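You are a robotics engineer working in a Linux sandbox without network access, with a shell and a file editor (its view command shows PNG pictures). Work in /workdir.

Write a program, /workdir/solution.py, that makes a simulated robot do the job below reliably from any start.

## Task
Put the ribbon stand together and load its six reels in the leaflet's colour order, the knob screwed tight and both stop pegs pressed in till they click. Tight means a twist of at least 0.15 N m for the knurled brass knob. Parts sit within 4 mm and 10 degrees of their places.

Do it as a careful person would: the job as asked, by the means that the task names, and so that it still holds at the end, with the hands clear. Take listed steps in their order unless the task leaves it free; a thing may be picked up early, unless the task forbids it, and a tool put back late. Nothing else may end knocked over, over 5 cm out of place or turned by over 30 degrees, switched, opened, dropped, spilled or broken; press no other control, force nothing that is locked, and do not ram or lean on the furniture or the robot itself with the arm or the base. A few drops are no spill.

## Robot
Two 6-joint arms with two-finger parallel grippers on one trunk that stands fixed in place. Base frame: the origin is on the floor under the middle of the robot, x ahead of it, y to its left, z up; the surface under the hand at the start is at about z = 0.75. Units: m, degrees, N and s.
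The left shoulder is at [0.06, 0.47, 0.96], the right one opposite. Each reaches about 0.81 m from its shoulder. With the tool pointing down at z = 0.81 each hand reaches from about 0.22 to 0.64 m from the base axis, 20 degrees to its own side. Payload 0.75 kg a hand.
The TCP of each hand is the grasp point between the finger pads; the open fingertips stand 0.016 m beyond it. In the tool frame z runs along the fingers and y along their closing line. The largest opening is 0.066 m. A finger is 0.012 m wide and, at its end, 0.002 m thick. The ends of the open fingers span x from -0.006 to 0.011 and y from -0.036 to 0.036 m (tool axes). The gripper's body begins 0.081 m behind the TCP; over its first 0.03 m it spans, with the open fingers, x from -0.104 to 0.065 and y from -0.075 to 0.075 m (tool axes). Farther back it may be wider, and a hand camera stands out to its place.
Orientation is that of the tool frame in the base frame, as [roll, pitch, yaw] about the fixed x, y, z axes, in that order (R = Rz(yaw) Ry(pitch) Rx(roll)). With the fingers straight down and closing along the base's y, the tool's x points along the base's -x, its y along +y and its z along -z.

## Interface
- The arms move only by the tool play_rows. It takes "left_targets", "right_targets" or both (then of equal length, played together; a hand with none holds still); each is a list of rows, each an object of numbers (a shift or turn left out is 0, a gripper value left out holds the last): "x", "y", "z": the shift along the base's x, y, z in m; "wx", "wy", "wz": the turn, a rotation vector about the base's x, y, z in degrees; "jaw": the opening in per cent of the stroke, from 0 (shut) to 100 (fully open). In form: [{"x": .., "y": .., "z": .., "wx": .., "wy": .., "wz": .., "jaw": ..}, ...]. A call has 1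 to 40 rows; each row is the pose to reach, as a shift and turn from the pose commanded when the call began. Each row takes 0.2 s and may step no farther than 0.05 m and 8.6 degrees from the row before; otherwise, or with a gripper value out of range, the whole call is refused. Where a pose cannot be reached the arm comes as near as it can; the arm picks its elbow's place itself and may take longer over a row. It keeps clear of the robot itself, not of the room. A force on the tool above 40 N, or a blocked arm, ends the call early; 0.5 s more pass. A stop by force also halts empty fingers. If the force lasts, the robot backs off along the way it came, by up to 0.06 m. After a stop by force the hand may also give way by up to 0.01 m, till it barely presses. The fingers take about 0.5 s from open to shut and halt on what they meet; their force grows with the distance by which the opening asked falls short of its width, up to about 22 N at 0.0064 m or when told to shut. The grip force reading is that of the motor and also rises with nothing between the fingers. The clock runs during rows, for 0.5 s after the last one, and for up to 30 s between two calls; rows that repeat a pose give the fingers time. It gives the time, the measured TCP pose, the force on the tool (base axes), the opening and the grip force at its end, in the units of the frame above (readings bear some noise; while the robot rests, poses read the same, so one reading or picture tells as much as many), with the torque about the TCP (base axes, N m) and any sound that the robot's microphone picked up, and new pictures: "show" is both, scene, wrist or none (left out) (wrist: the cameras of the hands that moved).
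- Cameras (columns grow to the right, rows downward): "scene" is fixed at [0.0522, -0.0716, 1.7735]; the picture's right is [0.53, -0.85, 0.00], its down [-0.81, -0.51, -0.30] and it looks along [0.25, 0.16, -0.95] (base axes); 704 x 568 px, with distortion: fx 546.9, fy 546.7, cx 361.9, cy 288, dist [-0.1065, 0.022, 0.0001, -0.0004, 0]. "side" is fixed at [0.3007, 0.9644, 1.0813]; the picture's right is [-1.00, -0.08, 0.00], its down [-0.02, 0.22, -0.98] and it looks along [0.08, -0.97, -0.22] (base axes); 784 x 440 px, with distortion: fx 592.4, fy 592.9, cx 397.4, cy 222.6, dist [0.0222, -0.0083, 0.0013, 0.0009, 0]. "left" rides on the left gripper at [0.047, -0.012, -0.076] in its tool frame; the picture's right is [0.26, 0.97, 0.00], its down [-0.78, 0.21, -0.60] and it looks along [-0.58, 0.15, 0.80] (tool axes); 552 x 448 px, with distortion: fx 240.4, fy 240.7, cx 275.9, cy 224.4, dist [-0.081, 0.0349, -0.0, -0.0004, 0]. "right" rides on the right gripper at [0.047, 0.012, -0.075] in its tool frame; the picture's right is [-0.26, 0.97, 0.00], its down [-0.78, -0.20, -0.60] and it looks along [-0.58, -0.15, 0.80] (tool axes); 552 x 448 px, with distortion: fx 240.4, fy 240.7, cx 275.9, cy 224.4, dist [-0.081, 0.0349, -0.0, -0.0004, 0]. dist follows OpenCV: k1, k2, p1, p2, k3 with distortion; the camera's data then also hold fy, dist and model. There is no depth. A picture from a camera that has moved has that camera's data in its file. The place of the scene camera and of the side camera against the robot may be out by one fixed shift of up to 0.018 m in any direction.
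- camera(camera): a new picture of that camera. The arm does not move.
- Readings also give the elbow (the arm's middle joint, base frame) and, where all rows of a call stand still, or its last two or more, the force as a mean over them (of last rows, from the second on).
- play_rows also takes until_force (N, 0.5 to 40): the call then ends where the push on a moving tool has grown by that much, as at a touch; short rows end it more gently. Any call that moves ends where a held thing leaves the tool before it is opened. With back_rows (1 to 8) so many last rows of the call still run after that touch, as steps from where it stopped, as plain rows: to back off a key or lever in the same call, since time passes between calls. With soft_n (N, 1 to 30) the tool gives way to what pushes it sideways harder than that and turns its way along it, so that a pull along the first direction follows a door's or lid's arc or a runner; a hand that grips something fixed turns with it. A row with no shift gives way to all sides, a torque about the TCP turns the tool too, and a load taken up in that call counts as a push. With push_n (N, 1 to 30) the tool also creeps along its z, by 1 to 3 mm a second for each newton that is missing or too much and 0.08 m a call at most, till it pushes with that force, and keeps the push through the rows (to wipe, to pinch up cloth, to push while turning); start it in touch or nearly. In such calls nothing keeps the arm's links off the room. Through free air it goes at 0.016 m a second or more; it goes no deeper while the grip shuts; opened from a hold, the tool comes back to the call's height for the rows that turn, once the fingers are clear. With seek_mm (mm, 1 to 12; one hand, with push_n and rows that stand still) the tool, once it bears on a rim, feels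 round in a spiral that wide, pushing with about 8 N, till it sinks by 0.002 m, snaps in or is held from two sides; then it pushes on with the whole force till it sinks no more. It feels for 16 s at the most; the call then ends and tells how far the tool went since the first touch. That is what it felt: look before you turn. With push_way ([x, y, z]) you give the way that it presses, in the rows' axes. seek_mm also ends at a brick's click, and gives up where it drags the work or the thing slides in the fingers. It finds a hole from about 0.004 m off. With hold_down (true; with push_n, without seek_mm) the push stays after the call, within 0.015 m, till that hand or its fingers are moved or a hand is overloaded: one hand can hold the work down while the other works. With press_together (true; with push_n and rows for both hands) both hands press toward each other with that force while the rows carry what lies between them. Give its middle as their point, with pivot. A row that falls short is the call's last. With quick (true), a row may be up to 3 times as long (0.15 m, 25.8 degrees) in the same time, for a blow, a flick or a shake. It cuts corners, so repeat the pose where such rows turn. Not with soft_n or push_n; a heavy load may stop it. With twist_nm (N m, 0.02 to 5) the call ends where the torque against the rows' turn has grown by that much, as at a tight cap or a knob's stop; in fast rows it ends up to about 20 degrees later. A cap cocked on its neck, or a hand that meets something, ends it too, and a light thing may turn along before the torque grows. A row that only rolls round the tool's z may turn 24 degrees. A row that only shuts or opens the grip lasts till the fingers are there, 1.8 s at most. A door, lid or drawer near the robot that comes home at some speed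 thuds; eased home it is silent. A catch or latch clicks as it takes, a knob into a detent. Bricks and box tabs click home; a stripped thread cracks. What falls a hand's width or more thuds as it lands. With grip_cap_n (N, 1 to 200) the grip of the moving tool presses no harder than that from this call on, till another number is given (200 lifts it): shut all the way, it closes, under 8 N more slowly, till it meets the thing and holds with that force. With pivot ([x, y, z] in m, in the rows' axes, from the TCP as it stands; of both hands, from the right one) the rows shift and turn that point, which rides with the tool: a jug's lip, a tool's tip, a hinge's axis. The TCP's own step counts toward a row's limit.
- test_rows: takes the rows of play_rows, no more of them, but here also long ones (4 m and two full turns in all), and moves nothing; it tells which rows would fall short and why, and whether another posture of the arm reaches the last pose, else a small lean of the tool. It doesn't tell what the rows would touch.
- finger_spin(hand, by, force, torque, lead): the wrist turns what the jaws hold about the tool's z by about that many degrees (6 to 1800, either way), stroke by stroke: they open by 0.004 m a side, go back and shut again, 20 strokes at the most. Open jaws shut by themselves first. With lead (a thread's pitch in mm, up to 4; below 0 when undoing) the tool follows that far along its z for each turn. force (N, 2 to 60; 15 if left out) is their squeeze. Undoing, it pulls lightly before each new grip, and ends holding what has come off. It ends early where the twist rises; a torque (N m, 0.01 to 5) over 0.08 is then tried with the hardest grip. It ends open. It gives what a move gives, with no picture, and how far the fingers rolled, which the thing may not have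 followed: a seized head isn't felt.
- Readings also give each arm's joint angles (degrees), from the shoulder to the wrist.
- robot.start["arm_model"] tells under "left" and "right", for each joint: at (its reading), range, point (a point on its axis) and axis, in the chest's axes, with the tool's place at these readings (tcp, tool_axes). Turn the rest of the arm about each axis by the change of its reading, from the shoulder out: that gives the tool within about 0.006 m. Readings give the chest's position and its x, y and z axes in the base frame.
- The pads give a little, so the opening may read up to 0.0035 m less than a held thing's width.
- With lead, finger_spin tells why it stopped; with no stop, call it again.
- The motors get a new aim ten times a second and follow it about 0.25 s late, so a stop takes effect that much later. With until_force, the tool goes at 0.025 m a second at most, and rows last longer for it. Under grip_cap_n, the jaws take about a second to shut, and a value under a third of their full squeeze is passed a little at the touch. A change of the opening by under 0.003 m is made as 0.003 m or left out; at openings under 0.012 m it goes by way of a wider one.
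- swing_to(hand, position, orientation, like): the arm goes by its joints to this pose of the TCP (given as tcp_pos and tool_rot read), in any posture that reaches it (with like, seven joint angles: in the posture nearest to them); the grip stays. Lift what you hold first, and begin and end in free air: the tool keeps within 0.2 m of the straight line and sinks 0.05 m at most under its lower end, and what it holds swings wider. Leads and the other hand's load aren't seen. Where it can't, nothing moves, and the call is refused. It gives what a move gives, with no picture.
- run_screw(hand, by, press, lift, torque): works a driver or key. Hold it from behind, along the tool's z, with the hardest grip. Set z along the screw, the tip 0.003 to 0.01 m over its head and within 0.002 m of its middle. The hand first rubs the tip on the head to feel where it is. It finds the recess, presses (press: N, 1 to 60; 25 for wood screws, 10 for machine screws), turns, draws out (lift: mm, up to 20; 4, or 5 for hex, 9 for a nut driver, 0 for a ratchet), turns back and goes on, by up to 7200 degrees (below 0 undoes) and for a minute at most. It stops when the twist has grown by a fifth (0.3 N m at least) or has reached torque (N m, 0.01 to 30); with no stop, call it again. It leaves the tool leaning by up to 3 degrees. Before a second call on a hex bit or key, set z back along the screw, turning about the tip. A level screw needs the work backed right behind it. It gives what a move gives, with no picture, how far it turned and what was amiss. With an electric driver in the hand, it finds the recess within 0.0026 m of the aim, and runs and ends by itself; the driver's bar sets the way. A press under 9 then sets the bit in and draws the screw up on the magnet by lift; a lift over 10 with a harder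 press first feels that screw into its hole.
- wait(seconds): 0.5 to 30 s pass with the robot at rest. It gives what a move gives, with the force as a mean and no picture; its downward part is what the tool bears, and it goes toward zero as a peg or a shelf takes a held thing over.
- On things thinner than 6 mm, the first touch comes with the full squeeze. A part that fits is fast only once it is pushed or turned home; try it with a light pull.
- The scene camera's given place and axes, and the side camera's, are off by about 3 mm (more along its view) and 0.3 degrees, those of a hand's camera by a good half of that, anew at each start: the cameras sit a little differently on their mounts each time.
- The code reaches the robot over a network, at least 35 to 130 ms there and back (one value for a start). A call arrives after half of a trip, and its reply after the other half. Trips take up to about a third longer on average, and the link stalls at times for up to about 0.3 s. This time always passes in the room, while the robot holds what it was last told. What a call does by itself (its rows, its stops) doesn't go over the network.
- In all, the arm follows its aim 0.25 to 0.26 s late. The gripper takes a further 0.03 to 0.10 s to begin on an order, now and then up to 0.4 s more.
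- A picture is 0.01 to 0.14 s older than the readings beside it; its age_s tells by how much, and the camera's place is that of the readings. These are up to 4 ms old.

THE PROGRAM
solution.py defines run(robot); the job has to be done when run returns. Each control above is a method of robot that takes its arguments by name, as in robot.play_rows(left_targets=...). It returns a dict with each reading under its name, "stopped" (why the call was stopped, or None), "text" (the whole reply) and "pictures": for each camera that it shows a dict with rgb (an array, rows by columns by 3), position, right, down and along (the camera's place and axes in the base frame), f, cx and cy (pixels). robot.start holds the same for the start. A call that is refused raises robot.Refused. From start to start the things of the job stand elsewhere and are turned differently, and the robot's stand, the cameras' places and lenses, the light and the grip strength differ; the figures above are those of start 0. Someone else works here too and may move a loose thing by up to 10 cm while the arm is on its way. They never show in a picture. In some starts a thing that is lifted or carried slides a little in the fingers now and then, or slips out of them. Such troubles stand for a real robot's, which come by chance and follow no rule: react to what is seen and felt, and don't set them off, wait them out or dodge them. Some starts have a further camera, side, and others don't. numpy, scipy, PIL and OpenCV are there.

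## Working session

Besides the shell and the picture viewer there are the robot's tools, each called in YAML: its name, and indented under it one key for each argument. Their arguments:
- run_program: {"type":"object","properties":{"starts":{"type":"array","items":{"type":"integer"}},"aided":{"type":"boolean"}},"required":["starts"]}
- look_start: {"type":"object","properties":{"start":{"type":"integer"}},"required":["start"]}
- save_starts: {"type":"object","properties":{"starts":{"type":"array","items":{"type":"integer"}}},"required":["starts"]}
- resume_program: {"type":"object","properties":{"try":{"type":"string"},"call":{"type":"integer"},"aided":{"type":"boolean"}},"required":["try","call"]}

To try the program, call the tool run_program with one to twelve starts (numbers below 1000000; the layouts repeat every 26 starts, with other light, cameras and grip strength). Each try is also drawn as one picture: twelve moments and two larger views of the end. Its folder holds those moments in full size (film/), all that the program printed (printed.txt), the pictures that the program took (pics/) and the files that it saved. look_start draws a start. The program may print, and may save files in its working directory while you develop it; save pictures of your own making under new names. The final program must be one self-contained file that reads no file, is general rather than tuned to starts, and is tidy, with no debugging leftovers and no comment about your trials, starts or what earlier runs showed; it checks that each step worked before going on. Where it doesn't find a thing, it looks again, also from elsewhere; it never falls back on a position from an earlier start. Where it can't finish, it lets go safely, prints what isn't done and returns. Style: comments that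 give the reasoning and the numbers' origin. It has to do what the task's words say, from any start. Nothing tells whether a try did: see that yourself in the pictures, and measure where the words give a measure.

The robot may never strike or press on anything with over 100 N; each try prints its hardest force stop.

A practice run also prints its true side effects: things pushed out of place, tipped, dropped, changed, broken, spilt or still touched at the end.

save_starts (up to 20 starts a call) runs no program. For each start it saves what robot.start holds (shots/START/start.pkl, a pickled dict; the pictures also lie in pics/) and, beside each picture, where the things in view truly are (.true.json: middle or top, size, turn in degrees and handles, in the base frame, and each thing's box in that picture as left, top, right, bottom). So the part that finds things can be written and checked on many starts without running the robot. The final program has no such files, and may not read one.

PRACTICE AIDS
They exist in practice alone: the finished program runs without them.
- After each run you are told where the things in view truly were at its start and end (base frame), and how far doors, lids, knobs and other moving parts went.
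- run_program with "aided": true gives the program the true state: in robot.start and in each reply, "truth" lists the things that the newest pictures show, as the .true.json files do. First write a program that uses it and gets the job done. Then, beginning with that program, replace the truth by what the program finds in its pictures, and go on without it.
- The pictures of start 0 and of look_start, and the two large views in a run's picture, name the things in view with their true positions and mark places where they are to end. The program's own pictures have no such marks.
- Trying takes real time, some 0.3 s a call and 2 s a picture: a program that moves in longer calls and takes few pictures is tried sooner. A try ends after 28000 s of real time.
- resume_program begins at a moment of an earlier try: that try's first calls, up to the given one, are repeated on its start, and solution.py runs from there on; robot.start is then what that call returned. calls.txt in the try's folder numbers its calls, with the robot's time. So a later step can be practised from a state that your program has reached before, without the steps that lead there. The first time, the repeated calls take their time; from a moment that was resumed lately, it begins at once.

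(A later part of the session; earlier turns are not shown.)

```bash
cd /workdir; f=runs/031_start24/log.txt; awk '$1>=216 && $1<=430' $f | cut -c1-130 | grep -v 'fit measure_hold\|fit watch\|settle\|jaw' | awk '/roll/{ if ($9+0>=0.12 || $5+0>160) print; next} {print}' | head -75
```

```text
 216  335.3     fit regrip knob pic 216 share 1.00 n 28 off [ 1.7 -2.2 -0.4] [ 0.4 -0.2  0. ]
 219  337.1     fit regrip knob pic 219 share 0.96 n 31 off [0.5 0.1 0.5] [ 0.  0. -0.]
 235  359.7   roll q6 165 lag 0.4 tq 0.0 F [ 1.1 -0.2  0.5] w 0.0325 [433.6 301.4 906.2]
 236  359.7     fit regrip knob pic 236 share 0.94 n 31 off [ 0.5 -0.5  0.1] [ 0.3  0.1 -0. ]
 241  363.0     fit regrip knob pic 241 share 0.93 n 30 off [-0.3  0.1  0.1] [ 0.2 -0.  -0. ]
 256  384.0   roll q6 164 lag 0.5 tq 0.01 F [-1.6  0.7 -1.7] w 0.0325 [432.4 301.7 907.7]
 257  384.0     fit regrip knob pic 257 share 0.94 n 30 off [ 0.4 -0.1 -0.4] [ 0.3  0.1 -0. ]
 264  391.4   roll q6 86 lag -0.9 tq 0.16 F [-3.3 -1.2 16.8] w 0.0205 [429.4 296.3 906.6]
 267  394.3   roll q6 76 lag -0.5 tq 0.13 F [-5.6 -1.5 15.6] w 0.0201 [429.4 296.5 906.7]
 268  395.3   roll q6 73 lag -0.5 tq 0.14 F [-4.5 -1.3 17.6] w 0.0201 [429.4 296.6 906.7]
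 272  399.7   roll q6 165 lag 0.3 tq 0.02 F [-1.   0.2 -2.5] w 0.0332 [429.5 296.8 907.1]
 273  399.7     fit regrip knob pic 273 share 0.95 n 28 off [-0.1 -0.  -0.3] [0.1 0.1 0. ]
 276  401.4     fit regrip knob pic 276 share 0.96 n 31 off [0.2 0.1 0.4] [ 0.1  0.  -0. ]
 285  412.9   >> play_rows ['stopped in row 4 (left hand): the torque grew by the amount asked; the commanded pose is now the meas
 290  417.6   roll q6 -71 lag -0.8 tq 0.22 F [-6.5  5.1  8.9] w 0.0201 [437.  307.6 904. ]
 291  418.5   roll q6 -75 lag -0.6 tq 0.13 F [-2.9  4.7 13.1] w 0.0195 [437.  308.7 903.1]
 295  424.2   roll q6 164 lag 0.9 tq -0.07 F [-0.4 -1.9  0. ] w 0.0332 [436.1 307.6 903.5]
 296  424.2     fit regrip knob pic 296 share 0.79 n 21 off [ 5.1 -0.  -0.3] [0.  0.2 0. ]
 300  427.0     fit regrip knob pic 300 share 0.93 n 30 off [ 0.1 -0.8  0.4] [ 0.2  0.  -0. ]
 306  432.9   >> play_rows ['stopped in row 3 (left hand): the torque grew by the amount asked; the commanded pose is now the meas
 315  441.8   roll q6 165 lag 0.5 tq 0.01 F [ 2.4 -0.9 -1.8] w 0.0329 [444.5 287.6 906.4]
 316  441.8     fit regrip knob pic 316 share 0.90 n 28 off [-0.2  0.5 -0. ] [-0.2  0.3  0. ]
 320  444.4     fit regrip knob pic 320 share 0.90 n 29 off [-0.   0.1  0.1] [ 0.5  0.  -0. ]
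 326  450.4   >> play_rows ['stopped in row 3 (left hand): the torque grew by the amount asked; the commanded pose is now the meas
 328  452.0   >> play_rows ['stopped in row 2 (left hand): the held thing left the tool; the commanded pose is now the measured on
 336  459.8   roll q6 164 lag 0.7 tq -0.03 F [ 1.2  0.1 -1. ] w 0.0329 [444.3 289.  906.6]
 337  459.8     fit regrip knob pic 337 share 0.89 n 27 off [-0.4  0.6  0.3] [ 0.1  0.1 -0. ]
 341  462.4     fit regrip knob pic 341 share 0.86 n 28 off [-0.2  0.  -0. ] [ 0.1  0.1 -0. ]
 345  466.6   >> play_rows ['stopped in row 3 (left hand): the torque grew by the amount asked; the commanded pose is now the meas
 347  468.6   >> play_rows ['stopped in row 2 (left hand): the held thing left the tool; the commanded pose is now the measured on
 355  476.4   roll q6 165 lag 0.4 tq -0.03 F [-0.7  0.2 -1.9] w 0.0329 [444.9 287.8 890.8]
 356  476.4     fit regrip knob pic 356 share 0.83 n 29 off [-2.5  3.8 -0.4] [ 0.3 -0.2 -0. ]
 364  482.7     fit regrip knob pic 364 share 0.94 n 30 off [-0.8  0.6  0.4] [ 0.2  0.  -0. ]
 368  486.9   >> play_rows ['stopped in row 3 (left hand): the torque grew by the amount asked; the commanded pose is now the meas
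 371  489.3   >> play_rows ['stopped in row 1 (left hand): the held thing left the tool; the commanded pose is now the measured on
 376  493.8 !!! knob: the knob does not come tight
 379  498.3 === STEP knob cpu 53
 380  503.1   travel left 1 miss [-2.4 -1.4 -1. ] q [-19.9 -15.4 100.5   0.1  85.1   0.2]
 381  503.1     find stand True [432.4 311.4 746.9] 0 pic 381
 381  503.1 survey []
 382  507.1   travel left 1 miss [-0.2  1.1  0.7] q [24.  13.  96.2 -2.9 70.6 -0.4]
 386  511.3   roll q6 164 lag 0.6 tq -0.03 F [-4.   0.7  0. ] w 0.0329 [435.1 309.9 941.2]
 387  511.3     fit regrip knob pic 387 share 0.61 n 14 off [-0.5 -1.1  0.2] [-0.3  0.1 -0. ]
 395  517.8     fit regrip knob pic 395 share 0.92 n 31 off [ 2.3 -0.7  3.1] [ 0.1 -0.4 -0. ]
 399  522.3   >> play_rows ['stopped in row 3 (left hand): the torque grew by the amount asked; the commanded pose is now the meas
 401  524.0   roll q6 151 lag -1.1 tq 0.22 F [-0.2 -0.5 13.2] w 0.0214 [434.9 306.9 905.4]
 408  531.1   roll q6 164 lag 0.5 tq -0.04 F [ 1.  -0.6 -1.1] w 0.0335 [435.1 301.7 902.3]
 409  531.1     fit regrip knob pic 409 share 0.87 n 28 off [ 0.7 -0.5  1. ] [ 0.2  0.  -0. ]
 417  536.9     fit regrip knob pic 417 share 0.94 n 30 off [-0.1  0.1  0.4] [ 0.2  0.1 -0. ]
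 421  541.1   >> play_rows ['stopped in row 3 (left hand): the torque grew by the amount asked; the commanded pose is now the meas
 426  545.8   roll q6 142 lag -1.5 tq 0.31 F [ 1.2 -3.8 17. ] w 0.017 [436.3 301.7 906.4]
 430  549.9     fit seen_on_stand cross bar pic 430 share 0.81 n 204 off [-0.1 -0.   1.5] [ 0.1 -0.  -0.1]
 430  549.9   on stand cross bar [ -0.1   0.1 124.5] yaw -0.1 TRUE [  0.   0. 123.] y-180 t0
 430  549.9     fit seen_on_stand knob pic 430 share 0.87 n 20 off [ 1.3 -0.8  4.9] [-0.3 -0.4 -0. ]
 430  549.9   on stand knob [ -0.2  -1.5 144.3] yaw -0.0 TRUE [  0.   0. 139.] y-71 t0
 430  549.9 === STEP green reel cpu 54
```

```bash
cd /workdir; f=runs/031_start10/log.txt; awk '$1>=100 && $1<=222' $f | cut -c1-150 | grep -v 'fit measure_hold\|settle\|jaw' | head -75
```

```text
 102  209.1   travel right 2 miss [-0.3  0.5  0.8] q [-19.8 -15.1 100.   -0.1  85.1   0.3]
 103  209.1 survey []
 103  209.1 PICK knob left tilt 0 cost 0.0 at [291.3 128.4 758.4] final True
 104  213.6   travel left 1 miss [-1.7  0.8 -1.4] q [ 54.6  22.6 102.7   4.6  54.3  -4.7]
 105  213.6     fit watch knob pic 105 share 0.88 n 36 off [-2.8  6.9  3.2] [ 0.3  0.2 -0. ]
 109  216.9     fit watch knob pic 109 share 0.97 n 50 off [-0.4  0.6  1.4] [-0.1  0.2  0. ]
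 115  223.9   held knob 0.022 [-0.1 -0.1  0.9] [-0.2  0.3  0. ]
 116  227.7   travel left 1 miss [-0.8 -0.2 -1.4] q [ 33.6  36.   58.6   5.   84.4 -13.8]
 117  227.7     fit watch stand pic 117 share 0.93 n 197 off [-2.  -1.7 -0.1] [-0.3  0.7 -0.1]
 117  227.7   sight knob [  0.6   0.8 178.1] z[-0.6 -0.9 57.3] x[-40.6 -40.5  -1.1] TRUE [ -0.9  -1.1 176. ] y-18 t1
 119  229.4     fit watch stand pic 119 share 0.88 n 196 off [-1.7 -0.8  0.2] [-0.   0.7  0. ]
 119  229.4   sight knob [ 17.  -14.7 156.8] z[-0.3 -0.  57.3] x[-40.7 -40.3  -0.2] TRUE [ 14.9 -16.2 155. ] y-18 t1
 121  231.6     fit watch stand pic 121 share 0.89 n 201 off [-1.8  0.4 -0.2] [-0.6  0.5  0.1]
 121  231.6   sight knob [-17.9  15.7 160.8] z[-0.5 -0.6 57.3] x[-40.4 -40.6  -0.8] TRUE [-18.8  14.  158. ] y-18 t1
 127  238.0   advance lag [ 1.7 -1.6  6. ] F [ 7.8 -5.4 14.2]
 128  239.8   roll q6 -53 lag -0.6 tq 0.01 F [ 8.6 -7.8 16.4] w 0.022 [488.6 164.7 914.2]
 129  241.6   roll q6 -94 lag -0.5 tq 0.02 F [ 3.2 -6.7 16.9] w 0.022 [485.1 163.3 913.4]
 130  243.0   roll q6 -133 lag -0.6 tq 0.08 F [-4.6  0.7 13.4] w 0.022 [483.7 163.8 913.3]
 131  244.2   roll q6 -160 lag -0.5 tq 0.06 F [ 2.5 -2.8 14.1] w 0.022 [486.1 165.9 913.2]
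 133  245.0     fit watch stand pic 133 share 0.67 n 182 off [ 1.3 -0.5  1.2] [-0.5 -0.5 -0.5]
 133  245.0   sight knob [ -4.6   2.  146.8] z[ 4.   5.8 56.9] x[10.1 56.  -6.5] TRUE [ -3.3   5.8 149. ] y-162 t32
 134  246.3 !!! knob: the knob does not go onto the stud
 137  256.1 === STEP knob cpu 52
 139  262.7   travel left 2 miss [-0.5 -1.5  0.5] q [-19.9 -15.2 100.1   0.1  85.1  -0.2]
 140  262.7 survey []
 142  269.3   travel left 2 miss [-0.7  0.  -0.9] q [ 32.9  31.9  65.5   6.7  77.2 -15.1]
 143  269.3     fit watch stand pic 143 share 0.90 n 190 off [-1.8 -1.4 -1.4] [-0.2  0.8  0.4]
 143  269.3   sight knob [  1.3   1.9 182.6] z[-15.1 -15.7  53. ] x[-37.8 -37.2 -21.8] TRUE [ -0.1   1.  181. ] y-16 t26
 145  271.5     fit watch stand pic 145 share 0.86 n 164 off [-1.9 -1.4 -0.3] [-0.3  0.8 -0.2]
 145  271.5   sight knob [ 17.1 -13.5 161.1] z[-2.6 -3.3 57.1] x[-40.3 -40.6  -4.2] TRUE [ 14.8 -15.2 159. ] y-13 t4
 147  273.7     fit watch stand pic 147 share 0.91 n 247 off [-1.1 -0.4 -0.6] [-0.5  0.6  0.3]
 147  273.7   sight knob [-15.2  16.5 160.1] z[-0.7 -0.4 57.3] x[-40.8 -40.2  -0.8] TRUE [-16.8  14.1 157. ] y-14 t1
 155  281.5   advance lag [ 1.8 -1.2  6.8] F [ 2.3 -2.3 11. ]
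 156  282.9   roll q6 -69 lag -0.8 tq -0.03 F [-2.9 -0.6 11.4] w 0.0219 [485.1 164.9 910. ]
 157  284.3   roll q6 -109 lag -0.6 tq 0.05 F [-9.   0.6 11.2] w 0.0217 [484.1 161.4 907.8]
 158  285.7   roll q6 -149 lag -0.5 tq -0.04 F [-10.6   1.3  12.2] w 0.0217 [484.2 160.3 907.8]
 159  286.7   roll q6 -160 lag 0.0 tq 0.0 F [-8.6  0.7 12.2] w 0.0217 [484.6 159.9 907.4]
 161  287.5     fit watch stand pic 161 share 0.74 n 176 off [ 2.1 -0.9  0.7] [-0.4 -1.   0.3]
 161  287.5   sight knob [-15.9  -4.1 149.6] z[12.1 51.  23.2] x[-21.1  26.1 -46.4] TRUE [-14.2   4.3 147. ] y-166 t81
 162  288.9 !!! knob: the knob does not go onto the stud
 165  297.9 === STEP knob cpu 53
 167  304.5   travel left 2 miss [-0.8  0.8  2. ] q [-20.1 -15.2  99.8  -0.1  85.2  -0.1]
 168  304.5 survey []
 168  304.5 PUT knob [515.  450.  758.4] 60
 169  310.2   travel left 1 miss [ 0.8 -0.5  0.6] q [ 18.3  30.9 104.7 -51.4  50.6 118. ]
 176  322.3   travel left 1 miss [-1.2 -0.4  0.8] q [-20.1 -15.3 100.1   0.1  85.1  -0.2]
 177  322.3 survey []
 177  322.3 PICK knob left tilt 0 cost 0.0 at [515.8 448.5 758.4] final True
 178  325.6   travel left 1 miss [0.9 0.4 0.5] q [ 1.1 29.4 90.5  4.8 59.1  1.9]
 179  325.6     fit watch knob pic 179 share 0.87 n 35 off [ 2.2 -2.5  1.9] [-0.2  0.3  0. ]
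 183  329.0     fit watch knob pic 183 share 0.93 n 48 off [-0.3  0.1  0.3] [-0.1 -0.   0. ]
 189  336.0   held knob 0.0215 [-0.3 -0.2  1. ] [-0.5  0.6  0. ]
 190  339.3   travel left 1 miss [-0.9  0.3 -1.6] q [ 33.5  35.8  59.    5.2  84.  -13.4]
 191  339.3     fit watch stand pic 191 share 0.91 n 196 off [-1.3 -0.4  0.3] [-0.4  0.6 -0.2]
 191  339.3   sight knob [  0.    1.5 176.3] z[-0.1 -0.  57.3] x[-40.3 -40.8  -0.1] TRUE [ -1.   -0.1 173. ] y60 t2
 193  341.1     fit watch stand pic 193 share 0.86 n 201 off [-1.5 -1.  -0.4] [-0.4  0.4 -0. ]
 193  341.1   sight knob [ 15.1 -16.8 160.3] z[-0.2 -0.3 57.3] x[-40.5 -40.6  -0.4] TRUE [ 13.9 -17.3 157. ] y60 t1
 195  343.3     fit watch stand pic 195 share 0.96 n 204 off [-0.7 -0.8  0. ] [-0.7  0.4  0.1]
 195  343.3   sight knob [-15.1  15.5 160.9] z[-0.5 -0.6 57.3] x[-40.6 -40.4  -0.8] TRUE [-15.8  14.2 157. ] y60 t1
 203  351.3   advance lag [-0.5  0.5  3.8] F [ 4.2 -1.3 17.6]
 204  352.8   roll q6 -53 lag -0.6 tq 0.0 F [ 1.   0.4 11.6] w 0.0215 [488. 170. 914.]
 205  354.1   roll q6 -93 lag -0.7 tq 0.0 F [ 4.9 -2.8 17.5] w 0.0215 [488.4 169.7 913.6]
 206  355.6   roll q6 -133 lag -0.4 tq 0.01 F [-0.3  1.4 10.4] w 0.0215 [488.6 169.3 913.5]
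 207  356.8   roll q6 -159 lag -0.6 tq -0.01 F [ 1.9  1.5 11.5] w 0.0215 [488.5 168.9 913.3]
 209  357.7     fit watch stand pic 209 share 0.63 n 169 off [ 0.4 -1.6  0.1] [-0.4 -0.4  0. ]
 209  357.7   sight knob [  0.2  -4.3 150.3] z[ 1.2  3.7 57.2] x[10.8 56.1 -3.8] TRUE [  0.   0. 145.] y-86 t0
 210  359.2 !!! knob: the knob does not go onto the stud
 213  368.8 === STEP knob cpu 55
 215  375.4   travel left 2 miss [-0.5 -1.  -6.6] q [-20.2 -14.4 100.5   0.5  85.1  -0.2]
 216  375.4     fit survey stand pic 216 share 0.03 n 3 off [-5.7  0.5 -0.1] [ 0.  -0.  -2.6]
 216  375.4     find stand False  0 pic 216
 216  375.4 survey ['stand unknown']
 217  381.2   travel left 1 miss [-1.9  1.3 -4.3] q [ 33.8  -8.1 119.3   4.7  68.7   9.7]
 218  381.2     find stand True [299.9 319.  750.1] 0 pic 218
 219  384.6   travel left 1 miss [-2.   1.4 -5.2] q [ 31.   -9.6 124.6   4.   63.   -9.4]
```

```bash
cd /workdir; wc -l src/*.py; cat dev/build.sh; cat src/i_job.py
```

```text
   158 src/a_geom.py
   345 src/b_fit.py
   237 src/c_parts.py
   184 src/d_find.py
   369 src/e_arm.py
   279 src/f_cell.py
   168 src/g_plan.py
   143 src/h_hand.py
   354 src/i_job.py
    17 src/z_main.py
  2254 total
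#!/bin/bash
cd /workdir
cat src/[a-z]_*.py "$@" > solution.py
python3 -m py_compile solution.py && wc -l solution.py
# ---------------------------------------------------------------------------
# The job, in the leaflet's steps. Each step may be begun again after trouble.
# ---------------------------------------------------------------------------
Step = namedtuple("Step", "name way work")
PUSHING_TIP = vec(0.0094, 0, 0.016)     # the fingertips' edge that leads when the tilted hand pushes a reel
KNOB_IN_HAND = vec(0, 0, 0.0135)        # this leaves 6 mm between the fingertips and the hub
KNOB_SEATED = SEAT + HUB_HEIGHT + KNOB_HEIGHT / 2
# The wrist's own friction reads up to 0.08 N m; a reading this much over 0.15 is surely tight.
TIGHT = 0.24


class Job(Handler):
    def steps(self):
        order = self.cell.order
        steps = [Step("cross bar", BAR_WAY, self.fit_bar), Step("knob", KNOB_WAY, self.fit_knob)]
        for (k, place), end in product(enumerate(REEL_PLACES), (-1, 1)):
            reel = self.cell.reels[order[3 + k] if end > 0 else order[2 - k]]
            steps.append(Step(reel.name, reel_way(end, place), partial(self.load_reel, reel, end, place)))
        return steps + [Step(f"{name} stop peg", peg_way(end), partial(self.press_peg, end))
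                        for name, end in (("first", -1), ("second", 1))]

    def sight(self, arm, reach, pivot):
        """Measure the held part and the stand in one picture, so that the arm's own error drops out."""
        cell, picture = self.cell, arm.look()
        if cell.held(arm) and not cell.measure_hold(arm, picture):
            raise Trouble(f"the {cell.held(arm).name} can't be made out in the fingers")
        cell.watch(picture, cell.stand, reach, pivot)
        return picture

    def sight_end(self, arm, reach, end):
        """Like sight, and then go by the bar's end itself, which is nearer and what matters."""
        cell, bar, point = self.cell, self.cell.bar, vec(end * PEG_HOLE, 0, 0)
        picture = self.sight(arm, reach, point + BAR_AXIS * UP)
        fit = fit_thing(picture, bar, [bar.pose], vec(0.1, 0.2, 1.0, 0.003, 0.003, 0.0015), 0.0, cell.known(bar),
                        bar.pose[:3, :3])
        if fit.share > bar.kind.share:
            cell.stand.put(shifted(cell.stand.pose, apply(fit.pose, point) - apply(bar.pose, point)))
        return picture

    def seen_on_stand(self, picture, part, spread, reach=0.0):
        """Where the picture shows a part that sits on the stand, in the stand's axes."""
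        stand = self.cell.stand
        fit = fit_thing(picture, part, [part.pose], spread, reach, self.cell.known(part), stand.pose[:3, :3])
        if fit.share < part.kind.share:
            raise Trouble(f"the {part.name} can't be made out on the stand")
        return inv(stand.pose) @ fit.pose

    def best_hand(self, way):
        """The arm and the turn for going back to a part that is on the stand already."""
        options = [(*self.planner.best_turn(arm, way, way.kind.rests[0].holds[0].part), arm) for arm in self.cell.arms]
        _, end, arm = min(options, key=lambda option: option[0])
        return arm, end[:3, :3]

    def advance(self, arm, T, slack):
        """Go slowly to T; a hand that falls short by more than `slack` has met something."""
        way = unit(T[:3, 3] - arm.pose[:3, 3])
        arm.glide(T, 0.003)
        if (T[:3, 3] - arm.pose[:3, 3]) @ way > slack:
            raise Trouble(f"the {self.cell.held(arm).name} does not go on")

    # -- Bar and knob -------------------------------------------------------
    def over_stud(self, arm, turn, height):
        """Bring the held part's hole 4 mm over the stud. Gives the hand's pose for any height of its underside."""
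        cell, stand, part = self.cell, self.cell.stand, self.cell.held(arm)
        top = STUD_TOP * UP

        def tool(up, aside=0.0):
            return stand.pose @ pose(turn, top + turn @ (0, aside, height / 2 + up)) @ inv(part.local)

        cell.move(arm, tool(0.03))
        arm.way_out = arm.pose
        self.sight(arm, 0.02, top)
        peeks = []
        for aside in (PEEK, -PEEK):
            arm.glide(tool(0.012, aside))
            self.sight(arm, 0.004, top)
            peeks.append(stand.pose)
        stand.put(between(*peeks, 0.5))
        arm.settle(tool(0.004), part.local[:3, 3], within=0.0004)
        return tool

    def fit_bar(self):
        cell, bar = self.cell, self.cell.bar
        if bar.carrier is cell.stand:
            return
        arm, turn = self.fetch(bar, BAR_WAY)
        tool = self.over_stud(arm, turn, HUB_HEIGHT)
        self.advance(arm, tool(-0.007), 0.005)
        # Let go any higher, the bar cocks on the stud; so it is pressed onto its seat between the cheeks.
        self.advance(arm, tool(SEAT - STUD_TOP - 0.002), 0.009)
        self.sight(arm, 0.004, STUD_TOP * UP)
        # From above, heights read up to 4 mm too large; on top of the cheeks the bar would be 6 mm higher still.
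        x, y, z = (inv(cell.stand.pose) @ bar.pose)[:3, 3]
        if math.hypot(x, y) > 0.003 or z > BAR_AXIS + 0.0055:
            raise Trouble("the cross bar does not reach its seat")
        arm.relax()
        bar.put(cell.stand.pose @ pose(None, BAR_AXIS * UP), cell.stand)
        self.let_go(arm, BAR.opening, arm.way_out)

    def fit_knob(self):
        cell, stand, knob = self.cell, self.cell.stand, self.cell.knob
        if knob.carrier is stand:
            arm, turn = self.best_hand(KNOB_WAY)
            cell.move(arm, stand.pose @ pose(turn, (STUD_TOP + 0.04) * UP) @ inv(KNOB.rests[0].holds[0].part), KNOB.opening)
            arm.way_out = arm.pose
            self.sight(arm, 0.02, STUD_TOP * UP)
        else:
            arm, turn = self.fetch(knob, KNOB_WAY)
            self.start_knob(arm, turn)
        # It takes a little over six turns of 1 mm, and a stroke is nine tenths of a turn.
        for _ in range(12):
            self.regrip(arm)
            tight = self.stroke(arm) and self.tighten(arm)
            arm.relax()
            if tight:
                break
        else:
            raise Trouble("the knob does not come tight")
        self.let_go(arm, KNOB.opening, arm.way_out)
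        # The bar had 2.5 degrees of play between the cheeks; now it is fast.
        picture = self.sight(arm, 0.01, STUD_TOP * UP)
        bar = self.seen_on_stand(picture, cell.bar, vec(0.2, 0.2, 2.0, 0.002, 0.002, 0.002))
        cell.bar.put(stand.pose @ pose(rot_z(bearing(bar[:3, 0])), BAR_AXIS * UP), stand)
        rise = (self.seen_on_stand(picture, knob, vec(1, 1, 1, 0.001, 0.001, 0.003)) - bar)[2, 3] + BAR_AXIS - KNOB_SEATED
        if rise > 0.004:
            raise Trouble("the knob has stopped above the bar")
        knob.put(stand.pose @ pose(None, KNOB_SEATED * UP), stand)

    def start_knob(self, arm, turn):
        """Set the knob on, give it a first turn, and feel that the stud is inside before the fingers open."""
        stand, knob = self.cell.stand, self.cell.knob

        def place():
            self.sight(arm, 0.004, STUD_TOP * UP)
            return (inv(stand.pose) @ knob.pose)[:2, 3]

        # It comes to rest with 4 mm of the stud inside it.
        self.advance(arm, self.over_stud(arm, turn, KNOB_HEIGHT)(-0.005), 0.008)
        self.stroke(arm)
        arm.relax()
        before, T = place(), arm.pose
        arm.glide(shifted(T, 0.004 * stand.pose[:3, 0]), 0.002)
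        if norm(before) > 0.003 or norm(place() - before) > 0.002:
            raise Trouble("the knob does not go onto the stud")
        arm.glide(T, 0.002)
        knob.put(stand.pose @ pose(None, (STUD_TOP - 0.0045 + KNOB_HEIGHT / 2) * UP), stand)

    def regrip(self, arm):
        """Open, roll the wrist back to the start of its range, and shut again with the knob on the roll's axis."""
        cell, knob = self.cell, self.cell.knob
        arm.set_jaw(0.033)
        arm.roll(165 * SIDE[arm.hand] - arm.aim[5], 20)
        for _ in range(2):
            fit = fit_thing(arm.look(), knob, [knob.pose], vec(1, 1, 1, 0.003, 0.003, 0.001), 0.004, cell.known(knob))
            if fit.share < KNOB.share:
                raise Trouble("the knob can't be made out on the stand")
            cell.stand.put(shifted(cell.stand.pose, fit.pose[:3, 3] - knob.pose[:3, 3]))
            R = frame(-UP, arm.pose[:3, 0])
            T = pose(R, knob.pose[:3, 3] - R @ KNOB_IN_HAND)
            far = gap(arm.pose, T)[0] > 0.004
            arm.settle(T, KNOB_IN_HAND, tries=3)
            if not far:
                break
        arm.way_out = shifted(arm.pose, 0.04 * UP)
        arm.set_jaw(0.0)
        if not KNOB.widths[0] < arm.width < KNOB.widths[1]:
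            raise Trouble("the fingers miss the knob")

    def stroke(self, arm):
        """Roll clockwise to the end of the wrist's range; tells whether the twist rose on the way.

        Left to itself the stand would turn at 0.12 N m, so the hand presses it down. The calls
        are short because fingers that slip on by 70 degrees squeeze the knob out.
        """
        knob, sense = self.cell.knob, -SIDE[arm.hand]
        while sense * arm.aim[5] < 155:
            angle = min(40.0, 160 - sense * arm.aim[5])
            reply = arm.roll(sense * angle, 10, push_n=10, twist_nm=0.1)
            if knob.carrier is self.cell.stand:
                knob.local = pose(None, max(KNOB_SEATED, knob.local[2, 3] - 0.001 * angle / 360) * UP)
            if reply["stopped"] or arm.torque[2] > 0.15:
                return True
        return False

    def tighten(self, arm):
        """The stop is stiff: a few degrees more must bring the twist, or else it wasn't the stop."""
        for _ in range(5):
            arm.roll(-SIDE[arm.hand] * 3.0, 1.5, push_n=12)
            if arm.torque[2] >= TIGHT:
                return True
        return False

    # -- Reels --------------------------------------------------------------
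    def load_reel(self, reel, end, place):
        cell, bar, way = self.cell, self.cell.bar, reel_way(end, place)
        if reel.carrier is bar:
            held = REEL.rests[0].holds[0].part
            arm, turn = self.best_hand(way)
        else:
            arm, turn = self.fetch(reel, way)
            self.thread_reel(arm, turn, end)
            held = reel.local
            reel.put(bar.pose @ pose(turn, (inv(bar.pose) @ reel.pose)[:3, 3] * (1, 0, 0)), bar)
            arm.set_jaw(REEL.opening)
        self.push_reel(arm, reel, turn @ held[:3, :3].T, end, place)

    def thread_reel(self, arm, turn, end):
        """The bar's chamfer takes up 2.8 mm. The reel goes on till its outer face is 11 mm past the bar's end."""
        cell, reel = self.cell, self.cell.held(arm)

        def tool(x):
            return cell.bar.pose @ pose(turn, (end * x, 0, 0)) @ inv(reel.local)

        cell.move(arm, tool(0.16))
        arm.way_out = arm.pose
        self.sight_end(arm, 0.02, end)
        for _ in range(3):
            arm.settle(tool(0.132), reel.local[:3, 3], -end * cell.bar.pose[:3, 0], within=0.0007, tries=3)
            self.sight_end(arm, 0.004, end)
            if norm((inv(cell.bar.pose) @ reel.pose)[1:3, 3]) < 0.0012:
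                break
        self.advance(arm, tool(0.112), 0.004)
        self.advance(arm, tool(0.090), 0.004)
        self.sight_end(arm, 0.004, end)
        if norm((inv(cell.bar.pose) @ reel.pose)[:3, 3] - (end * 0.090, 0, 0)) > 0.005:
            raise Trouble(f"the {reel.name} does not go onto the bar")
        arm.relax()

    def push_reel(self, arm, reel, turn, end, place):
        """With the fingertips astride the bar, push the reel to its place; it can't be drawn back, so in stages."""
        cell, bar = self.cell, self.cell.bar

        def tool(x):
            """The hand that touches a reel whose middle is at x."""
            return bar.pose @ pose(turn, (end * (x + REEL_WIDTH / 2), 0, 0) - turn @ PUSHING_TIP)

        def measure():
            picture = self.sight(arm, 0.006, vec(end * place, 0, BAR_AXIS))
            x = self.seen_on_stand(picture, reel, vec(2, 2, 2, 0.005, 0.002, 0.001), 0.004)[0, 3]
            reel.local = pose(reel.local[:3, :3], (x, 0, 0))
            return end * x

        if arm.way_out is None:
            cell.move(arm, tool(0.125), 0.024)
            self.sight_end(arm, 0.02, end)
        arm.way_out = tool(0.125)
        arm.glide(tool(end * reel.local[0, 3] + 0.015))
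        arm.set_jaw(0.024)
        for goal in (place + 0.006, place, place):
            if measure() > goal + 0.002:
                arm.glide(tool(goal), 0.004)
                reel.local = pose(reel.local[:3, :3], (end * goal, 0, 0))
        miss = measure() - place
        arm.withdraw()
        if miss > 0.003:
            raise Trouble(f"the {reel.name} stops {1000 * miss:.0f} mm short of its place")

    # -- Pegs ---------------------------------------------------------------
    def press_peg(self, end):
        cell, bar, way = self.cell, self.cell.bar, peg_way(end)
        if any(peg.carrier is bar and end * peg.local[0, 3] > 0 for peg in cell.pegs):
            return
        pegs = [peg for peg in cell.pegs if peg.carrier is not bar]
        peg = min(pegs, key=lambda peg: -np.inf if peg.carrier else self.planner.fetch(peg, way)[0] if peg.known else np.inf)
        arm, turn = self.fetch(peg, way)
        hole = vec(end * PEG_HOLE, 0, ROD_RADIUS)

        def tool(up, out=0.0):
            return bar.pose @ pose(turn, hole + (end * out, 0, up) - PEG_TIP) @ inv(peg.local)

        def tip_miss():
            return apply(inv(bar.pose) @ peg.pose, PEG_TIP) - hole

        cell.move(arm, tool(0.015, 0.02))
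        arm.way_out = arm.pose
        self.sight_end(arm, 0.02, end)
        arm.settle(tool(0.006), apply(peg.local, PEG_TIP), tries=2)
        arm.way_out = tool(0.015)
        for _ in range(4):
            self.sight_end(arm, 0.004, end)
            tip = apply(peg.local, PEG_TIP)
            arm.settle(tool(0.002), tip, within=0.0003)
            # The hole's mouth takes up 1.8 mm, and the pin sinks 3 mm before it meets the catch.
            arm.swing(arm.aim + arm.stroke(tool(0.002), tip, -UP, 0.006))
            self.sight_end(arm, 0.004, end)
            if norm(tip_miss()[:2]) < 0.0016 and tip_miss()[2] < -0.001:
                break
            arm.glide(tool(0.006), 0.003)
        else:
            raise Trouble("the stop peg does not find its hole")
        # It snaps at about 15 N; from 25 N on the stand would tip.
        for push in (12, 16, 20, 24):
            if "snap" in arm.play([arm.aim] * 8, push_n=push, push_way=[0, 0, -1])["text"]:
                break
        else:
            raise Trouble("the stop peg does not click")
        arm.relax()
        way_out = tool(0.01, 0.03)
        peg.put(bar.pose @ pose(turn, hole + PEG_HEAD / 2 * UP), bar)
        self.let_go(arm, PEG.opening, way_out)

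    # -- Going through the steps --------------------------------------------
    def recover(self):
        """Take the hands back into free air; fingers that shouldn't hold anything open first."""
        for arm in self.cell.arms:
            if self.cell.held(arm):
                with suppress(Trouble):
                    self.cell.check_grip(arm)
            with suppress(Trouble):
                if arm.way_out is not None:
                    arm.relax()
                    if not self.cell.held(arm):
                        arm.set_jaw(arm.width + 0.012)
                    arm.withdraw()

    def attempt(self, name, work, tries=7):
        for _ in range(tries):
            try:
                return work()
            except Trouble as trouble:
                print(f"{name}: {trouble}")
                self.recover()
        raise Trouble(f"gave up at: {name}")

    def prepare(self, steps):
        """Look at the table afresh and see that the stand stands well for the steps that are left."""
        cell = self.cell
        cell.survey()
        cell.require(cell.stand)
        ways, bare = [step.way for step in steps], cell.bar.carrier is not cell.stand
        awkward = self.planner.work_costs(cell.stand.pose[None], ways if bare else ways[:1])[0] > (4.0 if bare else 20.0)
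        for arm in cell.arms:
            part = cell.held(arm)
            if part and (awkward or part.kind is not steps[0].way.kind or part.kind is REEL and part.name != steps[0].name):
                self.set_down(arm)
                cell.survey()
        if awkward:
            self.place_stand([BAR_WAY, KNOB_WAY] * bare + END_WAYS, 4.0)
        if bare and not any(map(cell.held, cell.arms)):
            self.clear_round_stand()

    def do(self, steps):
        self.prepare(steps)
        steps[0].work()

    def finish(self):
        """Lay down whatever a hand still holds, and take the hands clear."""
        for arm in self.cell.arms:
            if self.cell.held(arm):
                self.attempt("letting go", partial(self.set_down, arm), 3)
        for arm in self.cell.arms:
            self.attempt("parking", partial(self.cell.park, arm), 3)
```

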